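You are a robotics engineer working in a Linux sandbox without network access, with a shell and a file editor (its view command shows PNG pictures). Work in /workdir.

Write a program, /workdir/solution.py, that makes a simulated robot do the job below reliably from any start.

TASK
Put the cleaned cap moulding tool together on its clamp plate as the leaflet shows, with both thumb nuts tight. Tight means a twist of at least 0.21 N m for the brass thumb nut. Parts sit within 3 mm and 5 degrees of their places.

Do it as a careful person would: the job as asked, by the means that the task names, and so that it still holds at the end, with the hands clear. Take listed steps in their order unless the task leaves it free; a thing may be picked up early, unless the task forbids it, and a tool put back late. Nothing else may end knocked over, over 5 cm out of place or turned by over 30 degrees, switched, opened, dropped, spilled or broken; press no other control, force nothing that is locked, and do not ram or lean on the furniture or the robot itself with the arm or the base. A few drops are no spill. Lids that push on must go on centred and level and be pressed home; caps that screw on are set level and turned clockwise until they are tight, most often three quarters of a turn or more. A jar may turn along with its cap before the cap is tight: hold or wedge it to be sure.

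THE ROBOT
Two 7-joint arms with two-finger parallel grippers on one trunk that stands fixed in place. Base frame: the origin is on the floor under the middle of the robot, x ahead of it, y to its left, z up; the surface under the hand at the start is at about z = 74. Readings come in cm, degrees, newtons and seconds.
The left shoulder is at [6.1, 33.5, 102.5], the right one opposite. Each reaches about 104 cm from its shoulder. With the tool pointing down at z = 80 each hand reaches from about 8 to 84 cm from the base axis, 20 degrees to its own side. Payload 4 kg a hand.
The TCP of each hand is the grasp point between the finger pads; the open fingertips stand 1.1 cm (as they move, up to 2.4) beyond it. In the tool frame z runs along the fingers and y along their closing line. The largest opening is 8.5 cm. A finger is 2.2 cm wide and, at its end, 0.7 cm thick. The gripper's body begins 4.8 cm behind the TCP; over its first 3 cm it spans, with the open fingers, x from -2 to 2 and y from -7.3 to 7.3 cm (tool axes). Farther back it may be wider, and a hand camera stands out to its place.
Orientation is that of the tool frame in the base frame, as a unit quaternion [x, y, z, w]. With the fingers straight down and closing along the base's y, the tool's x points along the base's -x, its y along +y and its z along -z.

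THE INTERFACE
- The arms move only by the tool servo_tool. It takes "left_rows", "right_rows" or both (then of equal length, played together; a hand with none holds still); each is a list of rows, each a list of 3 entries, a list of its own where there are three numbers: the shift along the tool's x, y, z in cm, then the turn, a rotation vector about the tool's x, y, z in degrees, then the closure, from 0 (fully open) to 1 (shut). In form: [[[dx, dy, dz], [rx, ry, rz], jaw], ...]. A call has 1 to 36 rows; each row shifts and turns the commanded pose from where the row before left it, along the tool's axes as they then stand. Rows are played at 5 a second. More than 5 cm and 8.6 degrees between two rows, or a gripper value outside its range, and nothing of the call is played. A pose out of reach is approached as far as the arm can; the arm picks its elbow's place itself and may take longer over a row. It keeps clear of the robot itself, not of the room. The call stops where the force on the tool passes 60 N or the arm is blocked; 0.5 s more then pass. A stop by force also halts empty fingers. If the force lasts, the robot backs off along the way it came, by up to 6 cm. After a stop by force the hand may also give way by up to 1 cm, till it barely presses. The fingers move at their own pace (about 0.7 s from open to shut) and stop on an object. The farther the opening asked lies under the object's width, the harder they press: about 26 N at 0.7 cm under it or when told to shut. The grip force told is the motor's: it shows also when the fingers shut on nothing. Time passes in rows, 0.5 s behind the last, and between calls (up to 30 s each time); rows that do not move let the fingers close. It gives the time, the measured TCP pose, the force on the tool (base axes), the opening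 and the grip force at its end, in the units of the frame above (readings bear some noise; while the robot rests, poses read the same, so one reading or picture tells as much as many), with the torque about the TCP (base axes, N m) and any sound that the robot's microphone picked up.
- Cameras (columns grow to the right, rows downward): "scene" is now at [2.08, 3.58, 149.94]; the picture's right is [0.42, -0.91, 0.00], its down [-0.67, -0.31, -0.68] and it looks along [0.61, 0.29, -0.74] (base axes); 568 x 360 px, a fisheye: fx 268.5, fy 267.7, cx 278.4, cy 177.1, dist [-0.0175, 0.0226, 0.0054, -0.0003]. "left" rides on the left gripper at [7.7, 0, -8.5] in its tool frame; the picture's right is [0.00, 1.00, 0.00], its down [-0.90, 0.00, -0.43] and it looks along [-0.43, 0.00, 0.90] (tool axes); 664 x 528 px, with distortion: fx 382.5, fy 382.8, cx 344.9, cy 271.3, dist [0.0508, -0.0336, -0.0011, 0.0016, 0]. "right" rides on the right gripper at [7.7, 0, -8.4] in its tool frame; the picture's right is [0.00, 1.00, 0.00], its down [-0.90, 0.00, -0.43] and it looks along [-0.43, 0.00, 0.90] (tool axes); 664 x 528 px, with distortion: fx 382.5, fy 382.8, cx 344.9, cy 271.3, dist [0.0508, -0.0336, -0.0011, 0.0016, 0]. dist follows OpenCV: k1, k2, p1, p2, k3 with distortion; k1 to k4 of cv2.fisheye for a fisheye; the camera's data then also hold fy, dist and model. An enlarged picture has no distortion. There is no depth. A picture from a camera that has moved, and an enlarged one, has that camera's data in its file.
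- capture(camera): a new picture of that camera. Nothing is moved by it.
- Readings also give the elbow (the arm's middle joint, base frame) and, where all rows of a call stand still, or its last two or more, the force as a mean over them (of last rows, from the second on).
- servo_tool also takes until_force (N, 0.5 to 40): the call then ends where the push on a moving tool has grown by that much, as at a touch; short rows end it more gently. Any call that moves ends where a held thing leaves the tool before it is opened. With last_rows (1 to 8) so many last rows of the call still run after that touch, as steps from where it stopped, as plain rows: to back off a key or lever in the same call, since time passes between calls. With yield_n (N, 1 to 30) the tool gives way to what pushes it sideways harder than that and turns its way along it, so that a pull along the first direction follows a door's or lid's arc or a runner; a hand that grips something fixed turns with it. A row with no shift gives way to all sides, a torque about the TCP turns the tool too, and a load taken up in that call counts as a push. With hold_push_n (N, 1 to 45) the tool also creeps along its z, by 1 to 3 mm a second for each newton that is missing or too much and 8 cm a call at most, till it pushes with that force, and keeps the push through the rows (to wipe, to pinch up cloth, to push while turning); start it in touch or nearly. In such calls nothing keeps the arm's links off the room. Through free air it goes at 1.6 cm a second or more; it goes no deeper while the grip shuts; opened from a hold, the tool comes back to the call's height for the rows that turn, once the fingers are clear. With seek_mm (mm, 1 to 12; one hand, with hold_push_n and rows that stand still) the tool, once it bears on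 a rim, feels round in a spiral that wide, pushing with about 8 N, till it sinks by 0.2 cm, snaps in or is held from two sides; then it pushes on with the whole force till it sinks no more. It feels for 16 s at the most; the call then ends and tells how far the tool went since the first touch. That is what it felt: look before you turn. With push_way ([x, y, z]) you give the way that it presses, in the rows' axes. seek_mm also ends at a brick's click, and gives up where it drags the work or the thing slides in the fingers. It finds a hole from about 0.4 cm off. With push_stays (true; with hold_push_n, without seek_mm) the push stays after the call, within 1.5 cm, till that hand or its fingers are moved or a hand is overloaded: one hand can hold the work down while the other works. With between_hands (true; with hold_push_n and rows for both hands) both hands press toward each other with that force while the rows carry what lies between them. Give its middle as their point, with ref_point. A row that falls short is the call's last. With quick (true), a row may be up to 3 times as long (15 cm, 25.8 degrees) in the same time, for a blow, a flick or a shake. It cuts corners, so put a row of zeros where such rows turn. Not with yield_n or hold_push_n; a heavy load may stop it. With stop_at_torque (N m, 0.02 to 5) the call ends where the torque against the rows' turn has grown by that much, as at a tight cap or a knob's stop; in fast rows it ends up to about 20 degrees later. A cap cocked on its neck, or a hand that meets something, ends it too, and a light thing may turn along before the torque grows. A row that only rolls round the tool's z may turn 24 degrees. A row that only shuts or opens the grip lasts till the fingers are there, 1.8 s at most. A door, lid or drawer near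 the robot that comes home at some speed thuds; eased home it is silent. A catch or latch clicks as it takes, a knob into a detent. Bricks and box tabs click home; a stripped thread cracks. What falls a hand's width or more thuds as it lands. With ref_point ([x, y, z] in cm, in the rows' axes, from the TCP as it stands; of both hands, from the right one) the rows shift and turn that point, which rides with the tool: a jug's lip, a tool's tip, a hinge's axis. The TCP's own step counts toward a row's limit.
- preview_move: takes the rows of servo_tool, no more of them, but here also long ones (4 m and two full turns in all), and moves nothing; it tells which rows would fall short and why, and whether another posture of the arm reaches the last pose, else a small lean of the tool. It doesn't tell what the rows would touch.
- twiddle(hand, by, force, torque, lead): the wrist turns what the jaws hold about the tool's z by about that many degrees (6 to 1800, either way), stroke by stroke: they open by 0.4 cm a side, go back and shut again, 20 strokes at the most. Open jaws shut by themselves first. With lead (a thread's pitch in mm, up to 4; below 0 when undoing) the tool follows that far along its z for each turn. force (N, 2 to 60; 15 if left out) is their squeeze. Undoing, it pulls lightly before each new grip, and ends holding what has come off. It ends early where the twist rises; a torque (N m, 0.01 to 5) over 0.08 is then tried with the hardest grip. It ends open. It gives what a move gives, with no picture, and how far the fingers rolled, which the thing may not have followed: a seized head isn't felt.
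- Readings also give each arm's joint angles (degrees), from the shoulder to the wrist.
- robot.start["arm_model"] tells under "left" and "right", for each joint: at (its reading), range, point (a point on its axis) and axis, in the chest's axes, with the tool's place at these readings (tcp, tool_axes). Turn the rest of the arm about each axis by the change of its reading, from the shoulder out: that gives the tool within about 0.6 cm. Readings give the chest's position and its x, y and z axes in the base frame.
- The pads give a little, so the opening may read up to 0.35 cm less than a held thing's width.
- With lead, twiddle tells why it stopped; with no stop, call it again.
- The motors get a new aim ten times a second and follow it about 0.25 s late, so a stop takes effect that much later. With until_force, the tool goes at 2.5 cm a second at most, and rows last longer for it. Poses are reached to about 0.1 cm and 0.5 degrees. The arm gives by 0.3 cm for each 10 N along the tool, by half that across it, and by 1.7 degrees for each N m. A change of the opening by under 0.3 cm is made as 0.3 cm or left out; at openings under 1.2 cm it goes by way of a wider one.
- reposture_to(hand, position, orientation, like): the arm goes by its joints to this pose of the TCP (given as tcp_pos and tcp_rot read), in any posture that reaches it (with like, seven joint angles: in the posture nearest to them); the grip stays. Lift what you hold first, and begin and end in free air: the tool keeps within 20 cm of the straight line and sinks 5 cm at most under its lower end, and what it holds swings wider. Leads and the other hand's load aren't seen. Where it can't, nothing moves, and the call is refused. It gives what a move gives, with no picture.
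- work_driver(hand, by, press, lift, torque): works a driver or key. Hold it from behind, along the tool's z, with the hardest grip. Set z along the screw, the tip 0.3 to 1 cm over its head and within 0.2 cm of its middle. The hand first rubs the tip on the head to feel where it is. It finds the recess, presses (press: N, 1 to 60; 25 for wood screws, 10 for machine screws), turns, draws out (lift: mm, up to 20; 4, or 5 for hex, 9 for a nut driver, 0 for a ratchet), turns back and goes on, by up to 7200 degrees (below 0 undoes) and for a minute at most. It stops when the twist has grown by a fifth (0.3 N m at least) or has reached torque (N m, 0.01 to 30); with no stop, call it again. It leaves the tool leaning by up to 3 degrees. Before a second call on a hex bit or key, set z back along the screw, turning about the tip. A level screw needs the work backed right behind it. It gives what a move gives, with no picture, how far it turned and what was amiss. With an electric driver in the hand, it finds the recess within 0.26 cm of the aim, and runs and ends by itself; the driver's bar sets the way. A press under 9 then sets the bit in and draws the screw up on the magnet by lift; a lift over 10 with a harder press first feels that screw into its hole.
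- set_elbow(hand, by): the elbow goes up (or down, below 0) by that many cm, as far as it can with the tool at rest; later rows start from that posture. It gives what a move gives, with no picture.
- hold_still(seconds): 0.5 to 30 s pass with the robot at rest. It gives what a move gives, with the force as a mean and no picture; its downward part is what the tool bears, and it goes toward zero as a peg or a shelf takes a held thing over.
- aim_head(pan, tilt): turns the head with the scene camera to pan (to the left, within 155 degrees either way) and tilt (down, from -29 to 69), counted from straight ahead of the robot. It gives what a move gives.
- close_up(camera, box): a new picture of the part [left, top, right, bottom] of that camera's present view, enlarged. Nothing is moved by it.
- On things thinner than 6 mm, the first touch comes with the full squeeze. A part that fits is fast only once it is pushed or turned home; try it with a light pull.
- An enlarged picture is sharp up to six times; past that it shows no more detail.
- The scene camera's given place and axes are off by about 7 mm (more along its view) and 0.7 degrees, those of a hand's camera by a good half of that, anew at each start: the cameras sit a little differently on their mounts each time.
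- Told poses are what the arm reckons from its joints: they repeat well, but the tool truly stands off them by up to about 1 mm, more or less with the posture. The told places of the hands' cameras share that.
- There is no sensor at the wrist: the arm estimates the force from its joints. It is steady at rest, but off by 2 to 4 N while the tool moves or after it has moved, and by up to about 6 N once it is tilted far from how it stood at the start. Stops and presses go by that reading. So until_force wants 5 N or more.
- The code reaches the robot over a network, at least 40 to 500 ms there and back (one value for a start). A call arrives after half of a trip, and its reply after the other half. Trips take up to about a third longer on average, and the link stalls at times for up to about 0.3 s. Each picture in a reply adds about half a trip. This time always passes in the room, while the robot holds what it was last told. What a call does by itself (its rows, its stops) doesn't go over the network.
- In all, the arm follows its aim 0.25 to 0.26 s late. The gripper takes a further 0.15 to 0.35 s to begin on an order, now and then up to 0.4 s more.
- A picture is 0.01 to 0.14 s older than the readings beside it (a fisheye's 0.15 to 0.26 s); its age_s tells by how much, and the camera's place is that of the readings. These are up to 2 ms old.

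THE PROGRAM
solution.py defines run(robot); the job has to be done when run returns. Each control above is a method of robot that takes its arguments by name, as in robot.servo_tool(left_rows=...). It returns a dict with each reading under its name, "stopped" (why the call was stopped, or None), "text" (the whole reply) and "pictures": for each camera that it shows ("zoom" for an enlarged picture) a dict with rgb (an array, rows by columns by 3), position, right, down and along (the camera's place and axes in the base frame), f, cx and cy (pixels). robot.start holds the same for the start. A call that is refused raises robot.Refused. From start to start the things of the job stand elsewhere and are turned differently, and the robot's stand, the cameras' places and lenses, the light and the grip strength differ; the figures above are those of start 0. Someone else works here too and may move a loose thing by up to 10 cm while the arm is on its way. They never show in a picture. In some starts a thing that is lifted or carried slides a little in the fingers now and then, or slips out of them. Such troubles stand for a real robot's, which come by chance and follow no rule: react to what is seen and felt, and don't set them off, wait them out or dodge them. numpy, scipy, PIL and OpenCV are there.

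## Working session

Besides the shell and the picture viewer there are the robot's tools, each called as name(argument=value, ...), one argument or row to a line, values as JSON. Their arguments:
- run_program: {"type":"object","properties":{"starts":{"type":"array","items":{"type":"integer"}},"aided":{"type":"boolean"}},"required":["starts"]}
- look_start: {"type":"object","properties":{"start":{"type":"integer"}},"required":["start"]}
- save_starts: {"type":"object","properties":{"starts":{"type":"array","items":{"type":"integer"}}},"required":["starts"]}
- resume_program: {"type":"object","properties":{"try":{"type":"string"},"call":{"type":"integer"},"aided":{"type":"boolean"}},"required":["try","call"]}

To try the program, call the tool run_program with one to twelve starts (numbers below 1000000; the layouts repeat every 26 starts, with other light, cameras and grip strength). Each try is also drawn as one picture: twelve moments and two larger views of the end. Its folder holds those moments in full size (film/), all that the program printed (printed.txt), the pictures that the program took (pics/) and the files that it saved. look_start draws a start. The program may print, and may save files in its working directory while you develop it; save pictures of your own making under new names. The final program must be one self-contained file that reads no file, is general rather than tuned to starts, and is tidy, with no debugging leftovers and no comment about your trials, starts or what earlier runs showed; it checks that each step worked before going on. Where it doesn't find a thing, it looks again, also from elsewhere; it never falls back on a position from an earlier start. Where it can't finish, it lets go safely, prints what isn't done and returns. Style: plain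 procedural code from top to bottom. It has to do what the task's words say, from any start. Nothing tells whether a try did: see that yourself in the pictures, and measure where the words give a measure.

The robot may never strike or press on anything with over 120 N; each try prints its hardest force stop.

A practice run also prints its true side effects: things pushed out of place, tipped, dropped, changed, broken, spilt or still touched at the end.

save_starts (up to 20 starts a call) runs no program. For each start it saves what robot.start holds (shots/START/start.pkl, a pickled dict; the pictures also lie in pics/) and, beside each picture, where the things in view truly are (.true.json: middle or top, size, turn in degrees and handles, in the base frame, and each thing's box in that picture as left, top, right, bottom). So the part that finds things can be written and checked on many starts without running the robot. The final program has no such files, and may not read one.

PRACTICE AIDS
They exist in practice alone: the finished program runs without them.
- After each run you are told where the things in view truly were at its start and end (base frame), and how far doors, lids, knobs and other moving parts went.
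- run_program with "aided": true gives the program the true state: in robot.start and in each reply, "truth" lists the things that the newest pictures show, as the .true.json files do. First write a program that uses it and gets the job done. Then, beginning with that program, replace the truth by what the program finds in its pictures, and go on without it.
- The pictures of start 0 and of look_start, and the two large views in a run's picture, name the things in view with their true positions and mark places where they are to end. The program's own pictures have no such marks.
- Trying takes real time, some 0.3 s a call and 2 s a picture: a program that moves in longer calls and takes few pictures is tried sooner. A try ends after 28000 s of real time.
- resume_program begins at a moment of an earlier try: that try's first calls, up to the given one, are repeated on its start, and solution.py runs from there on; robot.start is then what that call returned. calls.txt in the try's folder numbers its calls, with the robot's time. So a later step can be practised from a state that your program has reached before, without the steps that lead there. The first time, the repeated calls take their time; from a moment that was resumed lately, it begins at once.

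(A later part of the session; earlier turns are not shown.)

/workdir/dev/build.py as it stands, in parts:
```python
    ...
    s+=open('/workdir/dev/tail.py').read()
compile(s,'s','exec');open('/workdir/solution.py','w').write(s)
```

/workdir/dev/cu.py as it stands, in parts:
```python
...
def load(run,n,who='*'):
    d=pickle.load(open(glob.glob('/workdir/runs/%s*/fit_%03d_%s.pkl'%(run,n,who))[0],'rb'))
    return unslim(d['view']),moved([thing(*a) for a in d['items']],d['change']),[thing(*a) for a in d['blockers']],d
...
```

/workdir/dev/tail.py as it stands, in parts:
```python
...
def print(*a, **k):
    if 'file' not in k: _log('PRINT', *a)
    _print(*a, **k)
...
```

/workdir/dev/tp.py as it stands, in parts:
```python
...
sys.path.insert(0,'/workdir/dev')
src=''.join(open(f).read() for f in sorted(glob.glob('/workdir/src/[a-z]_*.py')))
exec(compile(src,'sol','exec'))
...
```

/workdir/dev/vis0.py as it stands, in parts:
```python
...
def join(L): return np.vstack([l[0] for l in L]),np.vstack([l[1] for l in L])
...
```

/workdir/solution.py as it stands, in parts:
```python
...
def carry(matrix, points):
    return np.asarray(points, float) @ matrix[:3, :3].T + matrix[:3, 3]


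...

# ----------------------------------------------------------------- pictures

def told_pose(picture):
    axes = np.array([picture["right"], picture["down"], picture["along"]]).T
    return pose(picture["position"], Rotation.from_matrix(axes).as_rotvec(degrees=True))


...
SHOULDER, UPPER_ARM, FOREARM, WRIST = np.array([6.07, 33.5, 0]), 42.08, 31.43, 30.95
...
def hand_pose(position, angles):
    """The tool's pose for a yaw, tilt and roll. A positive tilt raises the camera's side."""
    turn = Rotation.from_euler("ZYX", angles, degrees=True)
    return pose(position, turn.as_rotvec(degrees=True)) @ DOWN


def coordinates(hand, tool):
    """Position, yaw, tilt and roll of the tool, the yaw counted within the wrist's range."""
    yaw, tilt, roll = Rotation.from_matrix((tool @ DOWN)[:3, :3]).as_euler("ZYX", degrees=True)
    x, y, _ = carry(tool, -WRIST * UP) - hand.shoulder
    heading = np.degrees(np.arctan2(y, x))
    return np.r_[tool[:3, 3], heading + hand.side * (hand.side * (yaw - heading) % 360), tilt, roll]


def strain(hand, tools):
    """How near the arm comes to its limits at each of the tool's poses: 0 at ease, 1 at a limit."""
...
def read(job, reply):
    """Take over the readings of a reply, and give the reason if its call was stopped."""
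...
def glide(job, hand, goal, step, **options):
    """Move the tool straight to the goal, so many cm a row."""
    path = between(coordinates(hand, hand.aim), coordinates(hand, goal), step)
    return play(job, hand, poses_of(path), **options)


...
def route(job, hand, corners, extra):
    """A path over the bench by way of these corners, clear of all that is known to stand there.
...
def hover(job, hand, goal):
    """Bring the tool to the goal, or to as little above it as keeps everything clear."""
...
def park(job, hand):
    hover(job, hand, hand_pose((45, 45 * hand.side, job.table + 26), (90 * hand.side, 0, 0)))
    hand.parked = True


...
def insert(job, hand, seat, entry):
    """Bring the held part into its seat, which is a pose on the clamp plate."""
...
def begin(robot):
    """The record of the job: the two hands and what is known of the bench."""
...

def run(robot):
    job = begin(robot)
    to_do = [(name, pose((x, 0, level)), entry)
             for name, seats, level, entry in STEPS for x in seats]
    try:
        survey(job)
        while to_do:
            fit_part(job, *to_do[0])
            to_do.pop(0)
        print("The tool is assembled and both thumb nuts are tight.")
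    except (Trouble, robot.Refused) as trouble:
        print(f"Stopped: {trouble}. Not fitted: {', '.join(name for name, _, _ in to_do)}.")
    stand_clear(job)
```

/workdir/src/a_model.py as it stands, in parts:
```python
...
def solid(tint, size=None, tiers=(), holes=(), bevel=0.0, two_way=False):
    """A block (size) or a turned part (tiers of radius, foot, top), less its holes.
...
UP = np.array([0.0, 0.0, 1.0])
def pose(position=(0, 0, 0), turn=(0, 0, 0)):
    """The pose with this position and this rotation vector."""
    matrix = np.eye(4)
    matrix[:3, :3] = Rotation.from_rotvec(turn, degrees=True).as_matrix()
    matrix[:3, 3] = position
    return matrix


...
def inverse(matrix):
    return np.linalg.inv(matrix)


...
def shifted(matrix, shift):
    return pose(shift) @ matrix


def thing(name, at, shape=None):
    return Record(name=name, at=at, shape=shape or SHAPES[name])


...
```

View /tmp/a.png

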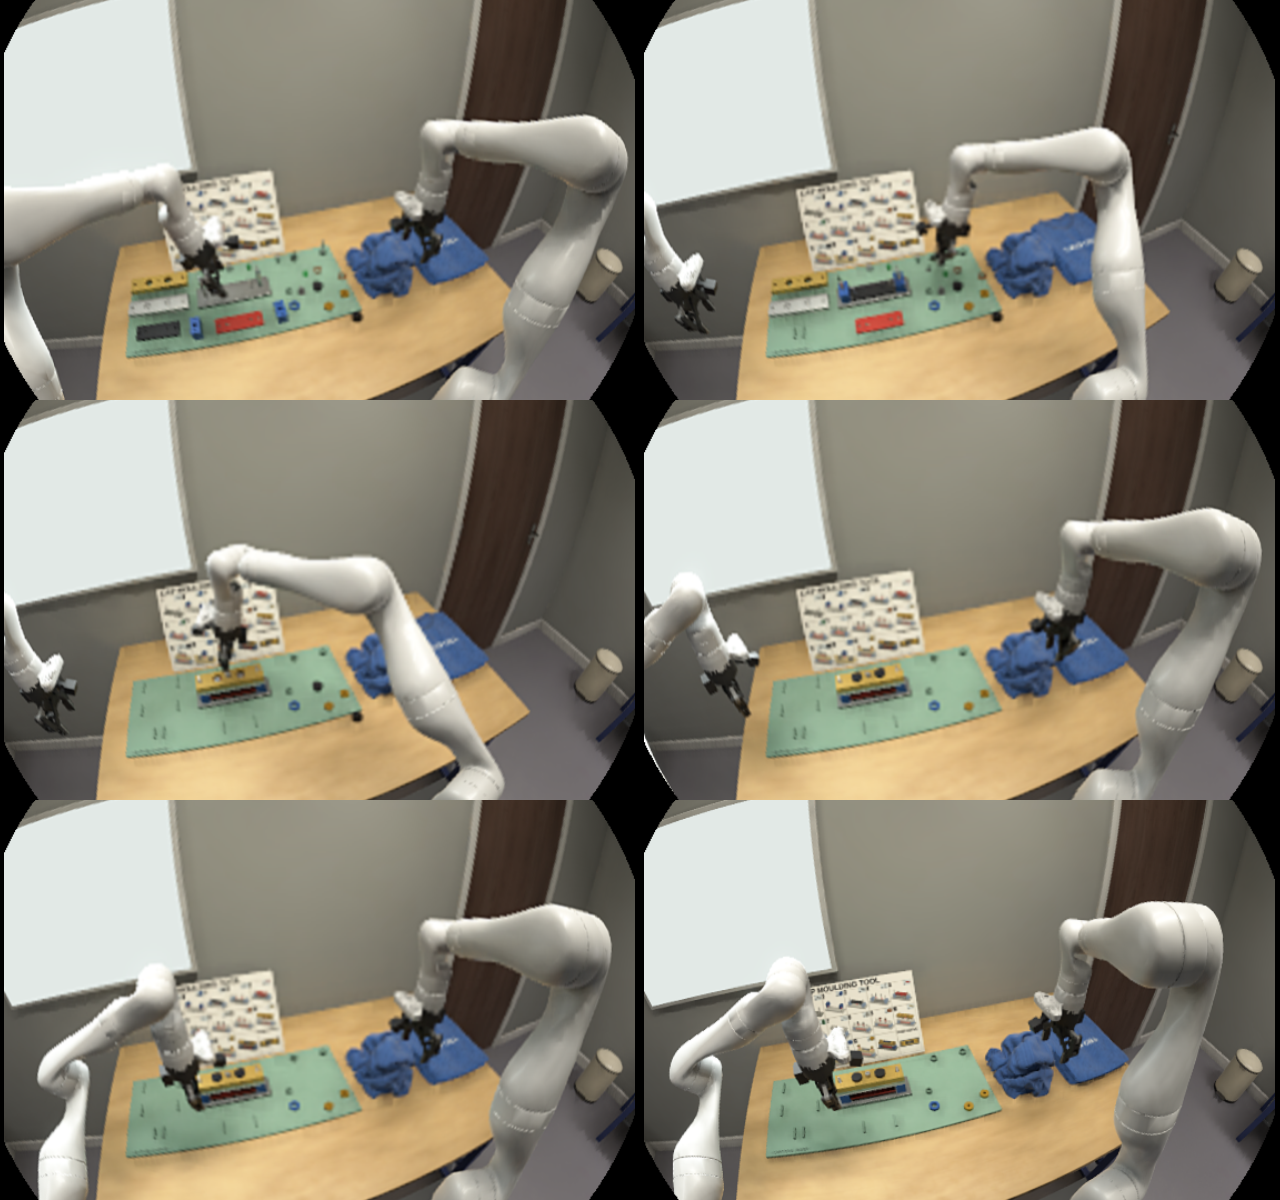

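```bash
cd /workdir
grep -n "def told_pose" -A8 src/*.py | head -20; grep -n "^CAMERA" src/*.py
python - <<'E'
import json,pickle
for n in (349,374,398,404,410,430): print(n,json.load(open(f'runs/030_start25/pics/{n}_zoom.json')))
s=pickle.load(open('shots/0/start.pkl','rb'))
import pprint; pprint.pprint(s['arm_model'],width=160,compact=True)
for i in range(20):
    s=pickle.load(open(f'shots/{i}/start.pkl','rb')); print(i,s['left_joint angles'],s['left_elbow'],s['right_joint angles'],s['right_elbow'])
E
```

```text
src/b_vision.py:4:def told_pose(picture):
src/b_vision.py-5-    axes = np.array([picture["right"], picture["down"], picture["along"]]).T
src/b_vision.py-6-    return pose(picture["position"], Rotation.from_matrix(axes).as_rotvec(degrees=True))
src/b_vision.py-7-
src/b_vision.py-8-
src/b_vision.py-9-def make_view(picture, hand, tool, gap):
src/b_vision.py-10-    """Undistort a picture of a hand's camera and prepare its edges."""
src/b_vision.py-11-    rgb, f = picture["rgb"], picture["f"]
src/b_vision.py-12-    centre = np.array([picture["cx"], picture["cy"]])
src/a_model.py:299:CAMERA = np.array([7.7, 0, -8.5])
349 {'position': [46.55, -33.88, 92.55], 'right': [-0.8542, -0.5193, 0.0284], 'down': [-0.5056, 0.8419, 0.1887], 'along': [-0.1219, 0.1467, -0.9817], 'f': 1592.3, 'cx': 350.4, 'cy': 246.1, 'age_s': 0.038}
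374 {'position': [45.5, -31.83, 92.67], 'right': [-0.7418, -0.6699, 0.03], 'down': [-0.6686, 0.7424, 0.0446], 'along': [-0.0521, 0.013, -0.9986], 'f': 1568.5, 'cx': 358.3, 'cy': 217.9, 'age_s': 0.026}
398 {'position': [36.56, -28.86, 95.72], 'right': [-0.0701, -0.9949, 0.0732], 'down': [-0.8912, 0.0296, -0.4527], 'along': [0.4482, -0.0969, -0.8887], 'f': 1659.3, 'cx': 323.2, 'cy': 109.6, 'age_s': 0.035}
404 {'position': [66.93, 9.73, 94.12], 'right': [0.9666, -0.2565, -0.0026], 'down': [-0.1778, -0.6773, 0.7139], 'along': [-0.1849, -0.6896, -0.7003], 'f': 898.3, 'cx': 338.0, 'cy': 194.9, 'age_s': 0.042}
410 {'position': [67.35, 11.33, 96.53], 'right': [0.9663, -0.2574, 0.0047], 'down': [-0.1836, -0.6761, 0.7136], 'along': [-0.1804, -0.6904, -0.7005], 'f': 1295.8, 'cx': 353.8, 'cy': 318.0, 'age_s': 0.044}
430 {'position': [53.85, -3.32, 97.74], 'right': [-0.972, -0.2349, -0.0015], 'down': [-0.2099, 0.8655, 0.4548], 'along': [-0.1056, 0.4424, -0.8906], 'f': 954.3, 'cx': 186.4, 'cy': 661.4, 'age_s': 0.033}
{'left': {'at': [6.99, 16.41, -26.18, 79.67, 7.19, 85.57, 147.16],
          'axis': [[0.0, 0.0, -1.0], [0.1217, 0.9926, 0.0], [0.2804, -0.0344, 0.9593], [0.5293, 0.8392, -0.1246], [0.8381, -0.5401, -0.0773],
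                   [0.5417, 0.8406, 0.0001], [-0.0001, 0.0002, -1.0]],
          'point': [[6.0, 33.0, -12.84], [6.07, 33.53, 0.0], [12.04, 33.44, 20.18], [17.6, 32.18, 40.44], [34.73, 20.39, 38.91], [43.6, 14.66, 38.09],
                    [43.59, 14.65, 21.34]],
          'range': [[-175.0, 175.0], [-126.0, 126.0], [-175.0, 175.0], [2.0, 145.0], [-175.0, 175.0], [-117.0, 117.0], [-175.0, 175.0]],
          'slides': [False, False, False, False, False, False, False],
          'tcp': [43.59, 14.65, 7.14],
          'tool_axes': [[-1.0, -0.0008, 0.0001], [-0.0008, 1.0, 0.0002], [-0.0001, 0.0002, -1.0]]},
 'right': {'at': [-18.95, 31.12, -55.29, 83.91, 25.73, 78.36, 142.41],
           'axis': [[0.0, 0.0, 1.0], [0.3247, 0.9458, 0.0], [-0.4889, 0.1678, -0.856], [-0.4807, 0.767, 0.4249], [-0.7757, -0.598, 0.2018],
                    [-0.6106, 0.792, -0.0003], [-0.0001, 0.0003, 1.0]],
           'point': [[6.0, -33.0, -12.84], [5.83, -33.51, 0.0], [15.9, -37.64, 18.01], [25.88, -40.68, 36.29], [41.74, -27.73, 32.35], [49.95, -21.38, 30.22],
                     [49.94, -21.37, 13.47]],
           'range': [[-175.0, 175.0], [-126.0, 126.0], [-175.0, 175.0], [2.0, 145.0], [-175.0, 175.0], [-117.0, 117.0], [-175.0, 175.0]],
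           'slides': [False, False, False, False, False, False, False],
           'tcp': [49.94, -21.38, -0.73],
           'tool_axes': [[-1.0, -0.0007, -0.0001], [-0.0007, 1.0, -0.0003], [0.0001, -0.0003, -1.0]]}}
0 [7.0, 16.4, -26.2, 79.7, 7.2, 85.6, 147.2] [17.6, 32.21, 142.91] [-18.9, 31.1, -55.3, 83.9, 25.7, 78.4, 142.4] [25.88, -40.7, 138.79]
1 [5.2, 18.5, -30.3, 83.2, 9.3, 80.8, 144.3] [18.99, 32.41, 142.51] [-18.4, 29.9, -56.3, 78.3, 24.7, 84.4, 143.6] [25.21, -40.3, 139.2]
2 [-8.3, 26.3, -36.7, 83.2, 15.9, 75.8, 150.5] [23.98, 36.3, 140.41] [-17.3, 33.1, -56.4, 83.0, 27.9, 78.5, 139.8] [27.29, -40.5, 137.99]
3 [-2.9, 20.3, -43.1, 80.7, 13.7, 84.3, 140.3] [20.08, 34.37, 142.12] [-39.8, 35.6, -81.6, 87.7, 35.2, 87.0, 138.0] [23.79, -49.21, 137.01]
4 [-1.0, 11.9, -28.4, 84.2, 5.7, 85.1, 152.6] [14.39, 33.79, 143.69] [-17.5, 15.2, -50.6, 84.8, 11.6, 85.6, 146.9] [15.79, -36.9, 143.22]
5 [15.9, 22.1, -23.1, 78.3, 8.6, 81.2, 141.2] [21.2, 29.29, 141.48] [-42.6, 33.4, -82.5, 86.5, 33.3, 88.8, 140.8] [22.01, -49.11, 137.93]
6 [-2.7, 21.8, -43.6, 84.2, 15.1, 80.0, 138.5] [21.21, 34.41, 141.71] [-13.6, 32.3, -50.7, 83.4, 25.2, 76.2, 141.3] [27.3, -38.89, 138.3]
7 [-10.7, 24.3, -34.6, 88.2, 14.1, 71.9, 154.0] [22.51, 36.8, 141.0] [-24.6, 33.0, -61.9, 87.4, 29.6, 77.2, 140.0] [26.0, -43.09, 138.11]
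8 [-36.0, 26.6, -64.4, 90.0, 24.3, 78.7, 149.0] [20.29, 44.5, 140.4] [-8.5, 17.8, -45.2, 82.7, 12.5, 84.7, 143.5] [18.21, -35.52, 142.69]
9 [-10.7, 31.4, -49.7, 76.7, 23.4, 82.6, 142.2] [27.0, 37.69, 138.69] [-18.2, 19.1, -57.0, 84.8, 16.0, 84.7, 141.3] [18.4, -37.9, 142.39]
10 [-7.8, 29.7, -42.7, 79.1, 20.0, 78.9, 145.1] [26.21, 36.49, 139.29] [-28.3, 29.6, -65.4, 81.3, 26.8, 85.7, 144.0] [23.4, -43.4, 139.31]
11 [-5.4, 15.6, -37.5, 87.5, 9.6, 80.1, 147.1] [16.79, 34.7, 143.07] [-15.3, 16.3, -48.7, 88.7, 12.3, 80.5, 145.7] [16.71, -36.7, 143.01]
12 [-7.1, 29.4, -39.2, 83.0, 18.9, 74.2, 146.3] [26.11, 36.18, 139.29] [-31.5, 21.5, -72.3, 88.4, 20.5, 85.2, 138.5] [18.19, -41.6, 141.9]
13 [-2.0, 21.8, -43.2, 83.1, 15.0, 81.0, 138.6] [21.08, 34.31, 141.7] [-33.8, 39.4, -64.1, 81.4, 35.4, 80.8, 149.5] [27.31, -48.39, 135.3]
14 [-3.5, 15.2, -36.2, 81.4, 8.9, 86.3, 147.6] [16.58, 34.32, 143.2] [-33.5, 20.9, -73.0, 89.6, 20.1, 84.4, 139.5] [17.51, -41.79, 141.98]
15 [-15.4, 24.4, -40.6, 87.6, 16.2, 74.0, 152.8] [22.2, 38.2, 141.02] [-4.3, 32.2, -41.3, 79.1, 21.1, 76.4, 142.6] [27.89, -35.31, 138.3]
16 [-7.8, 21.1, -49.2, 82.2, 16.0, 84.0, 138.7] [20.5, 35.72, 141.9] [-20.6, 31.3, -55.4, 87.1, 26.2, 75.4, 142.5] [25.82, -41.3, 138.69]
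17 [-22.8, 27.4, -50.5, 91.5, 22.1, 71.5, 148.4] [23.21, 41.11, 140.01] [0.4, 18.8, -37.8, 78.1, 11.4, 86.9, 142.7] [19.17, -33.61, 142.41]
18 [-23.0, 35.7, -68.2, 80.6, 33.0, 85.4, 136.2] [27.8, 43.3, 137.01] [-31.1, 33.1, -66.5, 91.2, 31.0, 76.3, 140.4] [24.8, -45.4, 138.12]
19 [12.8, 20.1, -24.9, 76.0, 8.3, 85.7, 143.0] [19.89, 30.41, 142.09] [-44.8, 31.5, -82.6, 84.9, 31.0, 90.3, 143.8] [20.39, -48.89, 138.7]
```

```bash
cd /workdir; python - <<'E'
import json,glob
cams={n:json.load(open(f'runs/030_start25/pics/{n}_zoom.json')) for n in (349,374,398,404,410,430)}
open('dev/postx.py','w').write('CAMS=%r\n'%cams+'''
def run(robot):
    job=begin(robot); R,L=job.hands
    real=robot.servo_tool; last={}
    class P:
        Refused=robot.Refused
        def __getattr__(s,k):
            def f(**a):
                r=getattr(robot,k)(**a); last['r']=r; return r
            return f
    job.robot=P()
    def say(t,goal=None):
        r=last['r']
        print(t,'j',r['left_joint angles'],'el',r['left_elbow'],'off',None if goal is None else np.round((L.tool-goal)[:3,3],1),'stop',r['stopped'])
    job.assembly=[thing("box",pose((62,3,74)),solid("wood",(31,74,5))),thing("box",pose((64.2,3,74)),solid("wood",(7.6,24,11)))]
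    job.around=[thing("box",pose((85,3,74)),solid("wood",(10,44,28)))]
    park(job,R); park(job,L); say('park')
    T={n:told_pose(c)@inverse(L.eye) for n,c in CAMS.items()}
    for n in (349,'p',374,'p',398,404,410,'p'):
        if n=='p': park(job,L); say('park',hand_pose((45,45,100),(90,0,0)))
        else:
            print(n,np.round(coordinates(L,T[n]),1),strain(L,T[n]))
            hover(job,L,T[n]); say(n,T[n])
    print(last['r']['text'][-700:])
    goal=hand_pose((54.2,-14.5,84),(coordinates(L,T[430])[3],0,0))
    hover(job,L,goal); say('ring',goal); print(last['r']['text'][-700:])
    hover(job,L,shifted(L.aim,UP*12)); say('up')
    g=hand_pose((45,45,105),(90,0,0))
    import time
    try:
        r=job.robot.reposture_to(hand='left',position=g[:3,3].tolist(),orientation=Rotation.from_matrix(g[:3,:3]).as_quat().tolist(),like=[-17,20,0,85,0,80,90])
        read(job,r);L.aim=L.tool;say('repost',g);print(r['time'],r['text'][-500:])
    except robot.Refused as e: print('refused',e)
    hover(job,L,goal); say('ring',goal)
    park(job,L);say('park')
''')
s=''.join(open(f).read() for f in sorted(glob.glob('src/[a-z]_*.py')))+open('dev/postx.py').read()
open('solution.py','w').write(s)
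E
grep -n "def solid" -A12 src/a_model.py; grep -n "def thing" -A6 src/a_model.py
```

```text
20:def solid(tint, size=None, tiers=(), holes=(), bevel=0.0, two_way=False):
21-    """A block (size) or a turned part (tiers of radius, foot, top), less its holes.
22-
23-    A hole is x, y, radius, foot, top. A two-way part may be fitted either way up.
24-    """
25-    if size:
26-        half, height = np.array(size[:2]) / 2, size[2]
27-    else:
28-        half, height = np.full(2, max(tier[0] for tier in tiers)), tiers[-1][2]
29-    return Record(tint=tint, size=size, tiers=tiers, holes=holes, bevel=bevel, two_way=two_way,
30-                  half=half, height=height,
31-                  radius=float(np.hypot(np.hypot(*half) if size else half[0], height / 2)))
32-
158:def thing(name, at, shape=None):
159-    return Record(name=name, at=at, shape=shape or SHAPES[name])
160-
161-
162-def flip(shape):
163-    """The change that turns a part over where it stands."""
164-    return pose(UP * shape.height, (180, 0, 0))
```

run_program(
  starts=[25],
  aided=true,
)

```text
start 25: the program ran to its end; ended at 73 s after 15 calls; force stops 0; side effects: none; picture: runs/031_start25/film.png
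truly, at the start (base frame, cm): ejector plate middle [53.7, 28.5, 76.5], turned -90.0 degrees; retainer plate middle [52.2, 3.0, 76.4], turned -90.0 degrees; core plate middle [63.2, 28.5, 76.8], turned -90.0 degrees; cavity plate middle [73.0, 28.5, 77.0], turned -90.0 degrees; riser block middle [52.2, 15.8, 77.2], turned -90.0 degrees; ejector pin middle [74.0, -19.9, 78.4], turned -90.0 degrees; return spring middle [73.6, -3.7, 76.3], turned -113.0 degrees; core insert middle [75.4, 3.0, 76.2], turned -160.0 degrees; stripper ring middle [66.3, -26.2, 75.6], turned -40.0 degrees; cavity insert middle [59.0, -23.6, 76.2], turned -111.0 degrees; riser block middle [52.2, -9.8, 77.2], turned -90.0 degrees; ejector pin middle [74.0, -30.7, 78.4], turned -90.0 degrees; return spring middle [65.4, -21.5, 76.3], turned 135.0 degrees; core insert middle [59.1, -18.3, 76.2], turned 36.0 degrees; stripper ring middle [60.9, -32.9, 75.6], turned 175.0 degrees; cavity insert middle [44.6, -31.0, 75.6], turned 86.0 degrees
truly, at the end (base frame, cm): ejector plate middle [53.7, 28.5, 76.5], turned -90.0 degrees; retainer plate middle [52.2, 3.0, 76.4], turned -90.0 degrees; core plate middle [63.2, 28.5, 76.8], turned -90.0 degrees; cavity plate middle [73.0, 28.5, 77.0], turned -90.0 degrees; riser block middle [52.2, 15.8, 77.2], turned -90.0 degrees; ejector pin middle [74.0, -19.9, 78.4], turned -90.0 degrees; core insert middle [75.4, 3.0, 76.2], turned -160.0 degrees; stripper ring middle [66.3, -26.2, 75.6], turned -40.0 degrees; cavity insert middle [59.0, -23.6, 76.2], turned -111.0 degrees; riser block middle [52.2, -9.8, 77.2], turned -90.0 degrees; ejector pin middle [74.0, -30.7, 78.4], turned -90.0 degrees; return spring middle [65.4, -21.5, 76.3], turned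 135.0 degrees; core insert middle [59.1, -18.3, 76.2], turned 36.0 degrees; stripper ring middle [60.9, -32.9, 75.6], turned 175.0 degrees; cavity insert middle [44.6, -31.0, 75.6], turned 86.0 degrees; sprue bush middle [74.0, -14.2, 76.8], turned 146.0 degrees
8.8, 94.4, 52.7, 94.4, 54.8] el [19.78, 63.6, 128.0] off [ 0.   0.1 -0.1] stop None
_ft_force: [-0.5, -0.7, 0.4]
left_moment: [0.22, -0.33, 0.0]
left_finger_gap: 8.51
left_grasp_force: 0.0
left_joint angles: [-63.6, 53.6, -98.8, 94.4, 52.7, 94.4, 54.8]
left_elbow: [19.78, 63.6, 128.0]
right_tcp_pos: [44.96, -45.01, 100.06]
right_tcp_rot: [0.708, 0.706, -0.002, -0.001]
right_ft_force: [0.4, -0.2, 0.5]
right_moment: [-0.03, 0.09, 0.01]
right_finger_gap: 8.51
right_grasp_force: 0.1
right_joint angles: [-48.6, 21.8, -43.8, 94.8, 16.1, 70.0, 91.1]
right_elbow: [15.5, -44.91, 141.7]
left joints allow a turn about the tool's z of: [130.0, -270.0]
chest position: [0.0, -0.0, 102.48]
chest axes: [[1.0, 0.0001, 0.0], [-0.0001, 1.0, 0.0], [0.0, 0.0, 1.0]]
head pan, tilt: [-18.2, 34.4]
ring j [29.4, 72.9, -64.9, 39.8, 59.8, 88.2, 11.5] el [41.3, 14.11, 115.42] off [ 0.   0.  -0.1] stop None
t_ft_force: [0.0, 0.5, 2.1]
left_moment: [-0.16, -0.12, 0.3]
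left_finger_gap: 8.51
left_grasp_force: 0.1
left_joint angles: [29.4, 72.9, -64.9, 39.8, 59.8, 88.2, 11.5]
left_elbow: [41.3, 14.11, 115.42]
right_tcp_pos: [44.96, -45.02, 100.07]
right_tcp_rot: [0.708, 0.706, -0.003, -0.001]
right_ft_force: [-0.2, 0.6, 0.1]
right_moment: [-0.11, -0.01, 0.0]
right_finger_gap: 8.51
right_grasp_force: 0.1
right_joint angles: [-48.6, 21.8, -43.8, 94.8, 16.1, 70.0, 91.1]
right_elbow: [15.5, -44.91, 141.7]
left joints allow a turn about the tool's z of: [160.0, -190.0]
chest position: [0.0, -0.0, 102.48]
chest axes: [[1.0, -0.0001, 0.0], [0.0001, 1.0, 0.0], [0.0, 0.0, 1.0]]
head pan, tilt: [-18.2, 34.4]
up j [36.1, 66.6, -62.9, 22.0, 56.5, 102.3, 20.3] el [37.5, 11.1, 119.71] off None stop None
repost j [-26.6, 14.6, -12.4, 89.2, 3.3, 76.4, 103.9] el [15.09, 38.2, 143.21] off [-0. -0. -0.] stop None
63.7 .6, -12.4, 89.2, 3.3, 76.4, 103.9]
left_elbow: [15.09, 38.2, 143.21]
right_tcp_pos: [44.95, -45.02, 100.06]
right_tcp_rot: [0.708, 0.706, -0.003, -0.001]
right_ft_force: [-0.5, 0.9, 0.3]
right_moment: [-0.26, -0.09, -0.02]
right_finger_gap: 8.51
right_grasp_force: 0.0
right_joint angles: [-48.6, 21.8, -43.8, 94.8, 16.1, 70.0, 91.1]
right_elbow: [15.5, -44.91, 141.7]
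chest position: [-0.01, -0.0, 102.48]
chest axes: [[1.0, 0.0, 0.0], [0.0, 1.0, 0.0], [0.0, 0.0, 1.0]]
head pan, tilt: [-18.2, 34.4]
ring j [40.4, 62.9, -13.3, 40.5, 12.0, 77.5, 27.1] el [34.79, 9.2, 121.81] off [ 0.1 -0.   0.2] stop None
park j [-29.6, 17.0, -15.8, 96.1, 4.7, 67.6, 102.7] el [16.31, 39.5, 142.8] off None stop None
```

```bash
cd /workdir; cp /tmp/final_v2.py solution.py; head -16 runs/031_start25/printed.txt | cut -c1-200
```

```text
park j [-24.8, 16.7, -9.6, 96.1, 2.8, 67.4, 104.5] el [16.6, 38.49, 142.79] off None stop None
349 [ 43.5 -29.5  82.5 121.7  14.6   1.6] [0.]
349 j [55.8, 59.1, -6.6, 53.3, 5.0, 53.4, -2.2] el [26.71, 3.51, 124.08] off [-0.2 -0.  -0.1] stop None
park j [-25.5, 16.5, -10.5, 96.3, 3.2, 67.3, 104.1] el [16.41, 38.6, 142.91] off [-0.1  0.  -0.1] stop None
374 [ 42.7 -29.2  81.9 132.8  22.9   1.8] [0.36240509]
374 j [62.1, 53.5, 2.5, 69.4, 2.8, 34.2, -15.3] el [22.31, 3.3, 127.5] off [ 0.1 -0.  -0. ] stop None
park j [-26.8, 16.8, -12.4, 95.9, 3.7, 67.7, 103.3] el [16.49, 38.9, 142.81] off [-0.  0. -0.] stop None
398 [ 38.5 -29.8  84.5 181.4  52.3   6.8] [0.16997712]
398 j [72.3, 61.8, -20.7, 70.5, 82.3, 68.0, -127.2] el [17.79, -2.0, 122.6] off [-0.1  0.1  0. ] stop None
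404 [ 6.430e+01 -1.000e-01  8.880e+01  2.552e+02 -2.000e+01 -2.000e-01] [0.03108441]
404 j [5.7, 63.5, -47.8, 47.0, 23.0, 75.0, -110.0] el [43.28, 30.01, 121.73] off [ 0.1 -0.1 -0.1] stop None
410 [ 6.48e+01  1.50e+00  9.12e+01  2.55e+02 -2.00e+01  2.00e-01] [0.07692215]
410 j [4.2, 61.5, -47.8, 46.6, 21.9, 77.0, -108.6] el [42.7, 31.1, 122.98] off [-0.   0.  -0.1] stop None
park j [-63.6, 53.6, -98.8, 94.4, 52.7, 94.4, 54.8] el [19.78, 63.6, 128.0] off [ 0.   0.1 -0.1] stop None
_ft_force: [-0.5, -0.7, 0.4]
left_moment: [0.22, -0.33, 0.0]
```

```bash
cd /workdir; cat > dev/posty.py <<'E'

def swivel(hand,elbow):
    arm=carry(hand.tool,-WRIST*UP)-hand.shoulder; way=arm/np.linalg.norm(arm)
    e=np.array(elbow)-hand.shoulder; e-=way*(way@e); up=UP-way*way[2]; up/=np.linalg.norm(up)
    return round(float(np.degrees(np.arctan2(e@np.cross(up,way)*-hand.side,e@up)))),round(float(np.linalg.norm(e)))
def run(robot):
    st=dict(robot.start); st['pictures']={n:robot.capture(camera=n)['pictures'][n] for n in ('left','right')}
    last={'r':st}
    class P:
        Refused=robot.Refused; start=st
        def __getattr__(s,k):
            def f(**a):
                r=getattr(robot,k)(**a); last['r']=r; return r
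            return f
    job=begin(P()); R,L=job.hands
    def say(t,goal=None):
        r=last['r']
        print(t,r['time'],'j',r['left_joint angles'],'el',r['left_elbow'],swivel(L,r['left_elbow']),'at',np.round(coordinates(L,L.tool),1).tolist(),'stop',r.get('stopped'))
    job.assembly=[thing("box",pose((62,3,74)),solid("wood",(31,74,5))),thing("box",pose((64.2,3,74)),solid("wood",(7.6,24,12)))]
    job.around=[thing("box",pose((85,3,74)),solid("wood",(10,44,28)))]
    goal=hand_pose((54.2,-14.5,84),(105,0,0))
    say('start')
    if MODE!=0:
        hover(job,L,goal); say('ring'); print(last['r']['text'][:400].replace('\n',' | '))
    if MODE<2:
        for k in range(3):
            try:
                read(job,job.robot.set_elbow(hand='left',by=40)); say('elbow'); print(last['r']['text'][:200].replace('\n',' | '))
            except robot.Refused as e:
                print('refused',e); read(job,job.robot.set_elbow(hand='left',by=15)); say('elbow15')
        L.aim=L.tool
    else:
        glide(job,L,shifted(L.aim,UP*(100-L.aim[2,3])),2); say('up')
        g=hand_pose((45,45,100),(90,0,0))
        try:
            r=job.robot.reposture_to(hand='left',position=g[:3,3].tolist(),orientation=Rotation.from_matrix(g[:3,:3]).as_quat().tolist(),like=[-17,20,0,85,0,80,90])
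            read(job,r);L.aim=L.tool;say('repost')
        except robot.Refused as e: print('refused',e)
    hover(job,L,goal); say('ring')
    park(job,L);say('park')
E
cat > dev/mk.sh <<'E'
#!/bin/bash
# mk.sh FILE [line] : solution.py = src + line + FILE
cd /workdir; (cat src/[a-z]_*.py; echo "$2"; cat $1) > solution.py; python -m py_compile solution.py
E
chmod +x dev/mk.sh; dev/mk.sh dev/posty.py MODE=0
```

```text
(no output)
```

resume_program(
  try="030_start25",
  call=381,
  aided=true,
)

```text
start 25: the program ran to its end; ended at 837 s after 7 calls; force stops 0; side effects: none; picture: runs/032_start25/film.png
truly, at the start (base frame, cm): ejector plate middle [53.7, 28.5, 76.5], turned -90.0 degrees; retainer plate middle [52.2, 3.0, 76.4], turned -90.0 degrees; core plate middle [63.2, 28.5, 76.8], turned -90.0 degrees; cavity plate middle [73.0, 28.5, 77.0], turned -90.0 degrees; riser block middle [52.2, 15.8, 77.2], turned -90.0 degrees; ejector pin middle [74.0, -19.9, 78.4], turned -90.0 degrees; return spring middle [73.6, -3.7, 76.3], turned -113.0 degrees; core insert middle [75.4, 3.0, 76.2], turned -160.0 degrees; stripper ring middle [66.3, -26.2, 75.6], turned -40.0 degrees; cavity insert middle [59.0, -23.6, 76.2], turned -111.0 degrees; riser block middle [52.2, -9.8, 77.2], turned -90.0 degrees; ejector pin middle [74.0, -30.7, 78.4], turned -90.0 degrees; return spring middle [65.4, -21.5, 76.3], turned 135.0 degrees; core insert middle [59.1, -18.3, 76.2], turned 36.0 degrees; stripper ring middle [60.9, -32.9, 75.6], turned 175.0 degrees; cavity insert middle [44.6, -31.0, 75.6], turned 86.0 degrees
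truly, at the end (base frame, cm): ejector plate middle [64.2, 3.1, 77.1], turned -90.0 degrees; retainer plate middle [64.2, 3.1, 78.0], turned -90.0 degrees; core plate middle [64.3, 3.1, 81.4], turned -90.0 degrees; cavity plate middle [64.2, 3.1, 83.2], turned -90.0 degrees; riser block middle [64.2, 12.0, 78.6], turned -90.0 degrees; cavity insert middle [64.2, 6.6, 84.2], turned -158.0 degrees; riser block middle [64.3, -5.9, 78.6], turned -90.0 degrees; cavity insert middle [64.2, -0.6, 84.2], turned 161.0 degrees; locating ring middle [54.2, -14.5, 75.7], turned 97.0 degrees; brass thumb nut middle [50.6, -24.3, 75.9], turned -21.0 degrees; brass thumb nut middle [53.6, -30.7, 75.9], turned -90.0 degrees; clamp plate middle [64.2, 3.0, 80.6], turned -90.0 degrees; green kit board middle [62.2, 3.0, 75.2], turned -90.0 degrees; blue t-shirt middle [59.3, -47.1, 78.6], its own corners (two of the hem, then the upper outer ends) [[63.6, -37.3, 74.2], [61.8, -40.5, 74.1], [55.4, -37.4, 77.1], [56.8, -37.5, 74.4]], the middle of its top edge [57.2, -52.9, 81.9], 12% lying open; moulding tool leaflet middle [89.2, 3.0, 87.3], turned -90.0 degrees; folded blue t-shirt middle [63.1, -74.9, 76.9], turned -89.0 degrees
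start 826.9 j [-38.6, 71.7, -114.6, 90.5, -110.4, -117.3, 175.4] el [36.2, 58.9, 116.2] (-99, 25) at [49.1, 35.9, 98.2, 124.4, -4.3, -0.2] stop None
elbow 828.4 j [-38.6, 71.7, -114.6, 90.5, -110.4, -117.3, 175.4] el [36.2, 58.9, 116.2] (-99, 25) at [49.1, 35.9, 98.2, 124.4, -4.3, -0.2] stop None
time: 828.4 | left_tcp_pos: [49.12, 35.9, 98.25] | left_tcp_rot: [0.884, -0.466, -0.032, -0.019] | left_ft_force: [-0.2, -0.8, -0.8] | left_moment: [-0.03, -0.02, 0.21] | left_finger_gap: 4.4 | left_grasp_force: 
elbow 829.4 j [-38.6, 71.7, -114.6, 90.5, -110.4, -117.3, 175.4] el [36.2, 58.9, 116.2] (-99, 25) at [49.1, 35.9, 98.2, 124.4, -4.3, -0.2] stop None
time: 829.4 | left_tcp_pos: [49.12, 35.9, 98.25] | left_tcp_rot: [0.884, -0.466, -0.032, -0.019] | left_ft_force: [-0.1, -0.8, -0.9] | left_moment: [-0.03, -0.01, 0.21] | left_finger_gap: 4.4 | left_grasp_force: 
elbow 830.4 j [-38.6, 71.7, -114.6, 90.5, -110.4, -117.3, 175.4] el [36.2, 58.9, 116.2] (-99, 25) at [49.1, 35.9, 98.3, 124.4, -4.3, -0.2] stop None
time: 830.4 | left_tcp_pos: [49.12, 35.9, 98.26] | left_tcp_rot: [0.884, -0.466, -0.032, -0.019] | left_ft_force: [-0.1, -0.8, -0.9] | left_moment: [-0.03, -0.01, 0.21] | left_finger_gap: 4.4 | left_grasp_force: 
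ring 834.8 j [17.0, 84.1, -109.0, 58.8, -85.4, -109.9, 175.6] el [46.38, 22.08, 107.39] (-105, 18) at [53.4, -6.2, 87.5, 108.6, -0.6, 0.1] stop None
park 836.9 j [-9.8, 81.6, -117.4, 88.5, -98.8, -117.3, 175.5] el [46.69, 41.52, 109.2] (-108, 25) at [50.0, 14.0, 93.2, 101.4, -0.0, 0.2] stop None
```

```bash
cd /workdir; dev/mk.sh dev/posty.py MODE=2
```

```text
(no output)
```

resume_program(
  try="030_start25",
  call=381,
  aided=true,
)

```text
start 25: the program ran to its end; ended at 852 s after 7 calls; force stops 0; side effects: none; picture: runs/033_start25/film.png
truly, at the start (base frame, cm): ejector plate middle [53.7, 28.5, 76.5], turned -90.0 degrees; retainer plate middle [52.2, 3.0, 76.4], turned -90.0 degrees; core plate middle [63.2, 28.5, 76.8], turned -90.0 degrees; cavity plate middle [73.0, 28.5, 77.0], turned -90.0 degrees; riser block middle [52.2, 15.8, 77.2], turned -90.0 degrees; ejector pin middle [74.0, -19.9, 78.4], turned -90.0 degrees; return spring middle [73.6, -3.7, 76.3], turned -113.0 degrees; core insert middle [75.4, 3.0, 76.2], turned -160.0 degrees; stripper ring middle [66.3, -26.2, 75.6], turned -40.0 degrees; cavity insert middle [59.0, -23.6, 76.2], turned -111.0 degrees; riser block middle [52.2, -9.8, 77.2], turned -90.0 degrees; ejector pin middle [74.0, -30.7, 78.4], turned -90.0 degrees; return spring middle [65.4, -21.5, 76.3], turned 135.0 degrees; core insert middle [59.1, -18.3, 76.2], turned 36.0 degrees; stripper ring middle [60.9, -32.9, 75.6], turned 175.0 degrees; cavity insert middle [44.6, -31.0, 75.6], turned 86.0 degrees
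truly, at the end (base frame, cm): ejector plate middle [64.2, 3.1, 77.1], turned -90.0 degrees; retainer plate middle [64.2, 3.1, 78.0], turned -90.0 degrees; core plate middle [64.3, 3.1, 81.4], turned -90.0 degrees; cavity plate middle [64.2, 3.1, 83.2], turned -90.0 degrees; riser block middle [64.2, 12.0, 78.6], turned -90.0 degrees; cavity insert middle [64.2, 6.6, 84.2], turned -158.0 degrees; riser block middle [64.3, -5.9, 78.6], turned -90.0 degrees; cavity insert middle [64.2, -0.6, 84.2], turned 161.0 degrees; locating ring middle [54.2, -14.5, 75.7], turned 97.0 degrees; brass thumb nut middle [50.6, -24.3, 75.9], turned -21.0 degrees; brass thumb nut middle [53.6, -30.7, 75.9], turned -90.0 degrees; blue t-shirt middle [59.3, -47.1, 78.6], its own corners (two of the hem, then the upper outer ends) [[63.6, -37.3, 74.2], [61.8, -40.5, 74.1], [55.4, -37.4, 77.1], [56.8, -37.5, 74.4]], the middle of its top edge [57.2, -52.9, 81.9], 12% lying open; folded blue t-shirt middle [63.1, -74.9, 76.9], turned -89.0 degrees; folded blue t-shirt middle [64.8, -74.4, 74.9], turned -91.0 degrees
start 826.9 j [-38.6, 71.7, -114.6, 90.5, -110.4, -117.3, 175.4] el [36.2, 58.9, 116.2] (-99, 25) at [49.1, 35.9, 98.2, 124.4, -4.3, -0.2] stop None
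ring 831.9 j [16.9, 84.1, -109.1, 58.9, -85.3, -109.9, 175.4] el [46.39, 22.19, 107.39] (-105, 18) at [53.4, -6.1, 87.4, 108.6, -0.6, 0.1] stop None
time: 831.9 | left_tcp_pos: [53.43, -6.12, 87.44] | left_tcp_rot: [0.812, -0.584, -0.005, -0.002] | left_ft_force: [-1.3, 0.8, 0.0] | left_moment: [-0.43, 0.03, 0.15] | left_finger_gap: 8.51 | left_grasp_force: 0.1 | left_joint angles: [16.9, 84.1, -109.1, 58.9, -85.3, -109.9, 175.4] | left_elbow: [46.39, 22.19, 107.39] | left hand out of reach, approached as far as the arm can: row 13 (row 13: joint 7 at its end (
up 832.8 j [17.2, 83.8, -110.8, 58.4, -84.5, -111.3, 175.2] el [46.29, 21.99, 107.62] (-107, 18) at [53.4, -6.0, 88.4, 109.0, -0.5, 0.2] stop None
repost 842.6 j [-27.4, 17.0, -13.1, 95.7, 3.9, 67.8, 103.4] el [16.49, 39.11, 142.78] (-5, 26) at [45.0, 45.0, 100.0, 89.8, 0.2, -0.0] stop None
ring 847.1 j [40.9, 63.2, -12.1, 40.1, 11.3, 77.8, 26.0] el [34.7, 8.89, 121.6] (-13, 12) at [54.4, -14.4, 83.9, 105.1, -0.4, 0.0] stop None
park 852.2 j [-28.6, 16.9, -14.6, 96.0, 4.5, 67.6, 102.9] el [16.32, 39.3, 142.81] (-6, 27) at [44.9, 45.0, 100.0, 90.0, -0.0, -0.2] stop None
```

```bash
cd /workdir; cp /tmp/final_v2.py solution.py; cat > /tmp/b.py <<'E'
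import sys,pickle,json; sys.path.insert(0,'/workdir')
import numpy as np
from solution import *
st=pickle.load(open('/workdir/shots/0/start.pkl','rb'))
job=begin(Record(start=st)); R,L=job.hands
def bend(hand,tools):
    tools = np.reshape(tools, (-1, 4, 4))
    arm = tools[:, :3, 3] - WRIST * tools[:, :3, 2] - hand.shoulder
    reach = np.linalg.norm(arm, axis=1); way = arm / reach[:, None]
    along = (UPPER_ARM ** 2 - FOREARM ** 2 + reach ** 2) / (2 * reach)
    along = np.clip(along, 0, UPPER_ARM)[:, None]
    up = (UP - way * way[:, 2:]) / np.hypot(way[:, :1], way[:, 1:2])
    elbow = along * way + np.sqrt(UPPER_ARM ** 2 - along ** 2) * up
    x, y, z = np.einsum("ni,nij->jn", arm - elbow, tools[:, :3, :3])
    return np.degrees([np.arctan2(np.hypot(x, y), z), -np.arctan2(y, x)]).round().astype(int),reach.round().astype(int)
job.assembly=[thing("box",pose((62,3,74)),solid("wood",(31,74,1.2))),thing("box",pose((64.2,3,74)),solid("wood",(7.6,24,12)))]
T={n:told_pose(json.load(open(f'/workdir/runs/030_start25/pics/{n}_zoom.json')))@inverse(L.eye) for n in (349,374,398,404,410)}
T['p']=hand_pose((45,45,100),(90,0,0)); T['g']=T[398]@pose(5*UP)
L.gap=4.4
for a,b in (('p',349),('p',374),('p',398),('g',404),(410,'p')):
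    path=route(job,L,[coordinates(L,T[a]),coordinates(L,T[b])],0)
    (be,ro),re=bend(L,path); print(a,b,'strain',strain(L,path).max().round(2)); print(' bend',be.tolist()); print(' roll',ro.tolist()); print(' z',[int(p[2,3]) for p in path])
E
OMP_NUM_THREADS=1 python /tmp/b.py
```

```text
p 349 strain 0.0
 bend [68, 67, 66, 64, 62, 60, 58, 56, 54, 52, 51, 49, 48, 48, 47, 47, 48, 49, 50, 53, 57, 55, 54]
 roll [106, 101, 95, 89, 83, 77, 71, 65, 59, 54, 48, 43, 38, 33, 28, 23, 18, 14, 9, 5, 1, 1, 1]
 z [100, 100, 99, 98, 97, 96, 95, 94, 93, 92, 92, 91, 90, 89, 88, 87, 86, 85, 85, 84, 84, 83, 82]
p 374 strain 0.44
 bend [68, 67, 66, 63, 61, 59, 56, 53, 50, 47, 45, 42, 40, 38, 36, 34, 34, 33, 34, 36, 39, 37, 35]
 roll [106, 101, 95, 89, 83, 77, 71, 65, 59, 53, 48, 42, 36, 29, 23, 16, 9, 2, -5, -11, -18, -18, -18]
 z [100, 100, 99, 98, 97, 96, 95, 94, 93, 92, 91, 90, 90, 89, 88, 87, 86, 85, 84, 84, 84, 83, 81]
p 398 strain 1.43
 bend [68, 68, 66, 63, 60, 55, 50, 44, 37, 30, 22, 13, 6, 8, 14, 21, 28, 35, 42, 49, 57, 57]
 roll [106, 100, 93, 87, 81, 75, 69, 63, 57, 49, 41, 26, -12, -88, -115, -123, -127, -128, -127, -125, -122, -123]
 z [100, 100, 99, 98, 97, 96, 96, 95, 94, 93, 93, 92, 91, 90, 89, 89, 88, 87, 86, 86, 85, 84]
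g 404 strain 0.23
 bend [54, 57, 58, 59, 61, 63, 64, 66, 67, 69, 70, 72, 73, 78, 78, 78, 78, 78, 77, 76, 75, 75]
 roll [-122, -115, -112, -109, -106, -104, -102, -100, -99, -98, -97, -96, -95, -94, -94, -94, -93, -93, -92, -92, -91, -91]
 z [81, 84, 84, 84, 84, 84, 84, 84, 84, 85, 85, 85, 86, 89, 89, 89, 89, 89, 89, 89, 89, 89]
410 p strain 0.1
 bend [77, 81, 83, 85, 87, 88, 88, 88, 88, 87, 85, 84, 82, 80, 78, 76, 74, 72, 71, 69, 68, 68, 67, 68, 68, 68]
 roll [-90, -83, -76, -69, -62, -55, -48, -41, -33, -26, -19, -11, -4, 4, 12, 20, 28, 37, 46, 55, 65, 75, 85, 96, 106, 106]
 z [91, 91, 92, 92, 93, 93, 93, 94, 94, 94, 95, 95, 95, 96, 96, 97, 97, 97, 98, 98, 98, 99, 99, 100, 100, 100]
```

View /workdir/runs/033_start25/film.png

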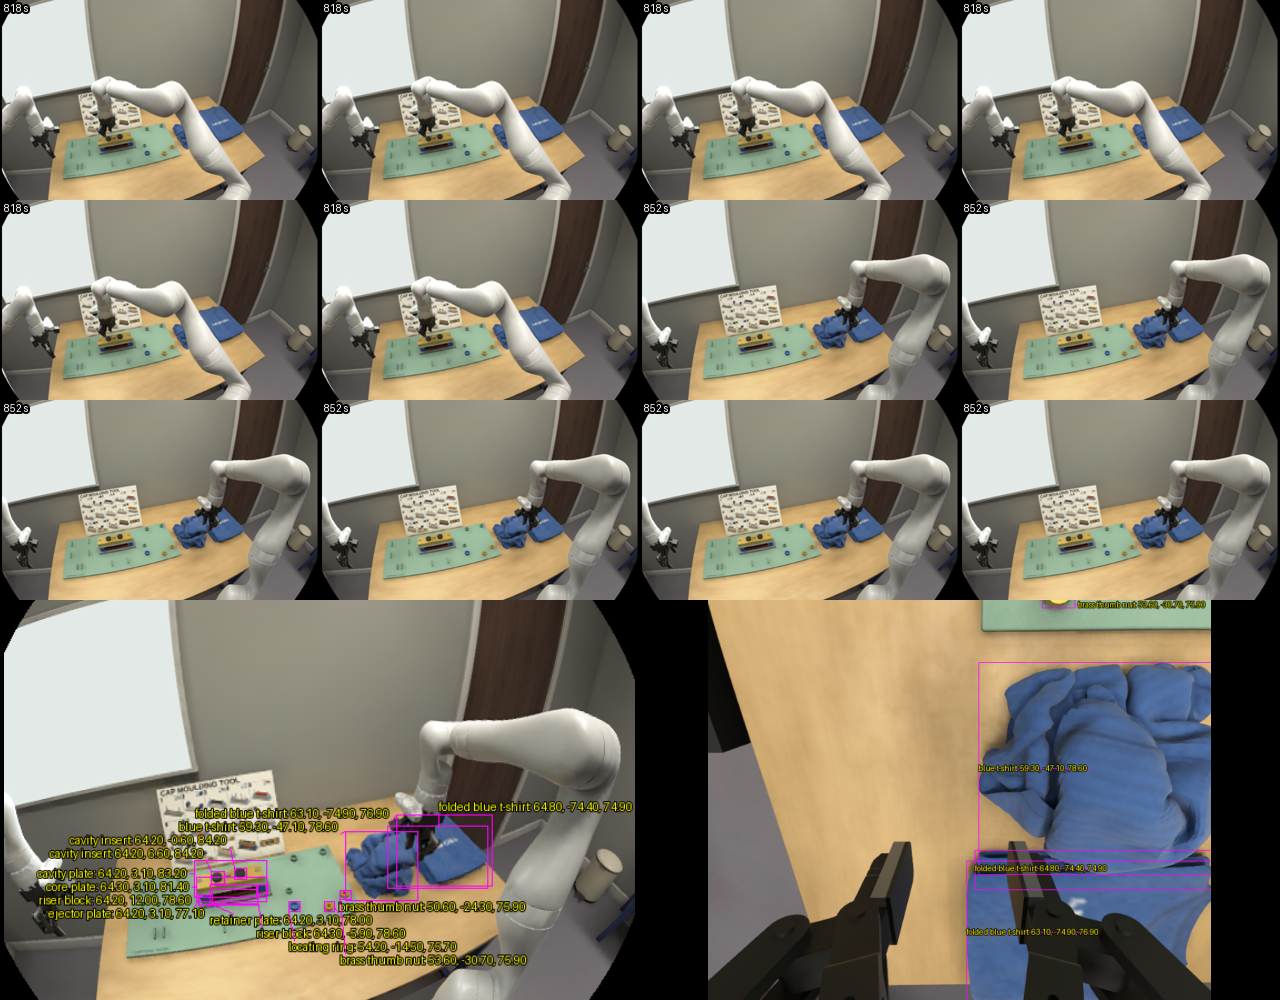

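save_starts(
  starts=[25],
)

```text
shots/25: start.pkl, pics/000_scene.true.json, pics/000_right.true.json, pics/000_left.true.json
```

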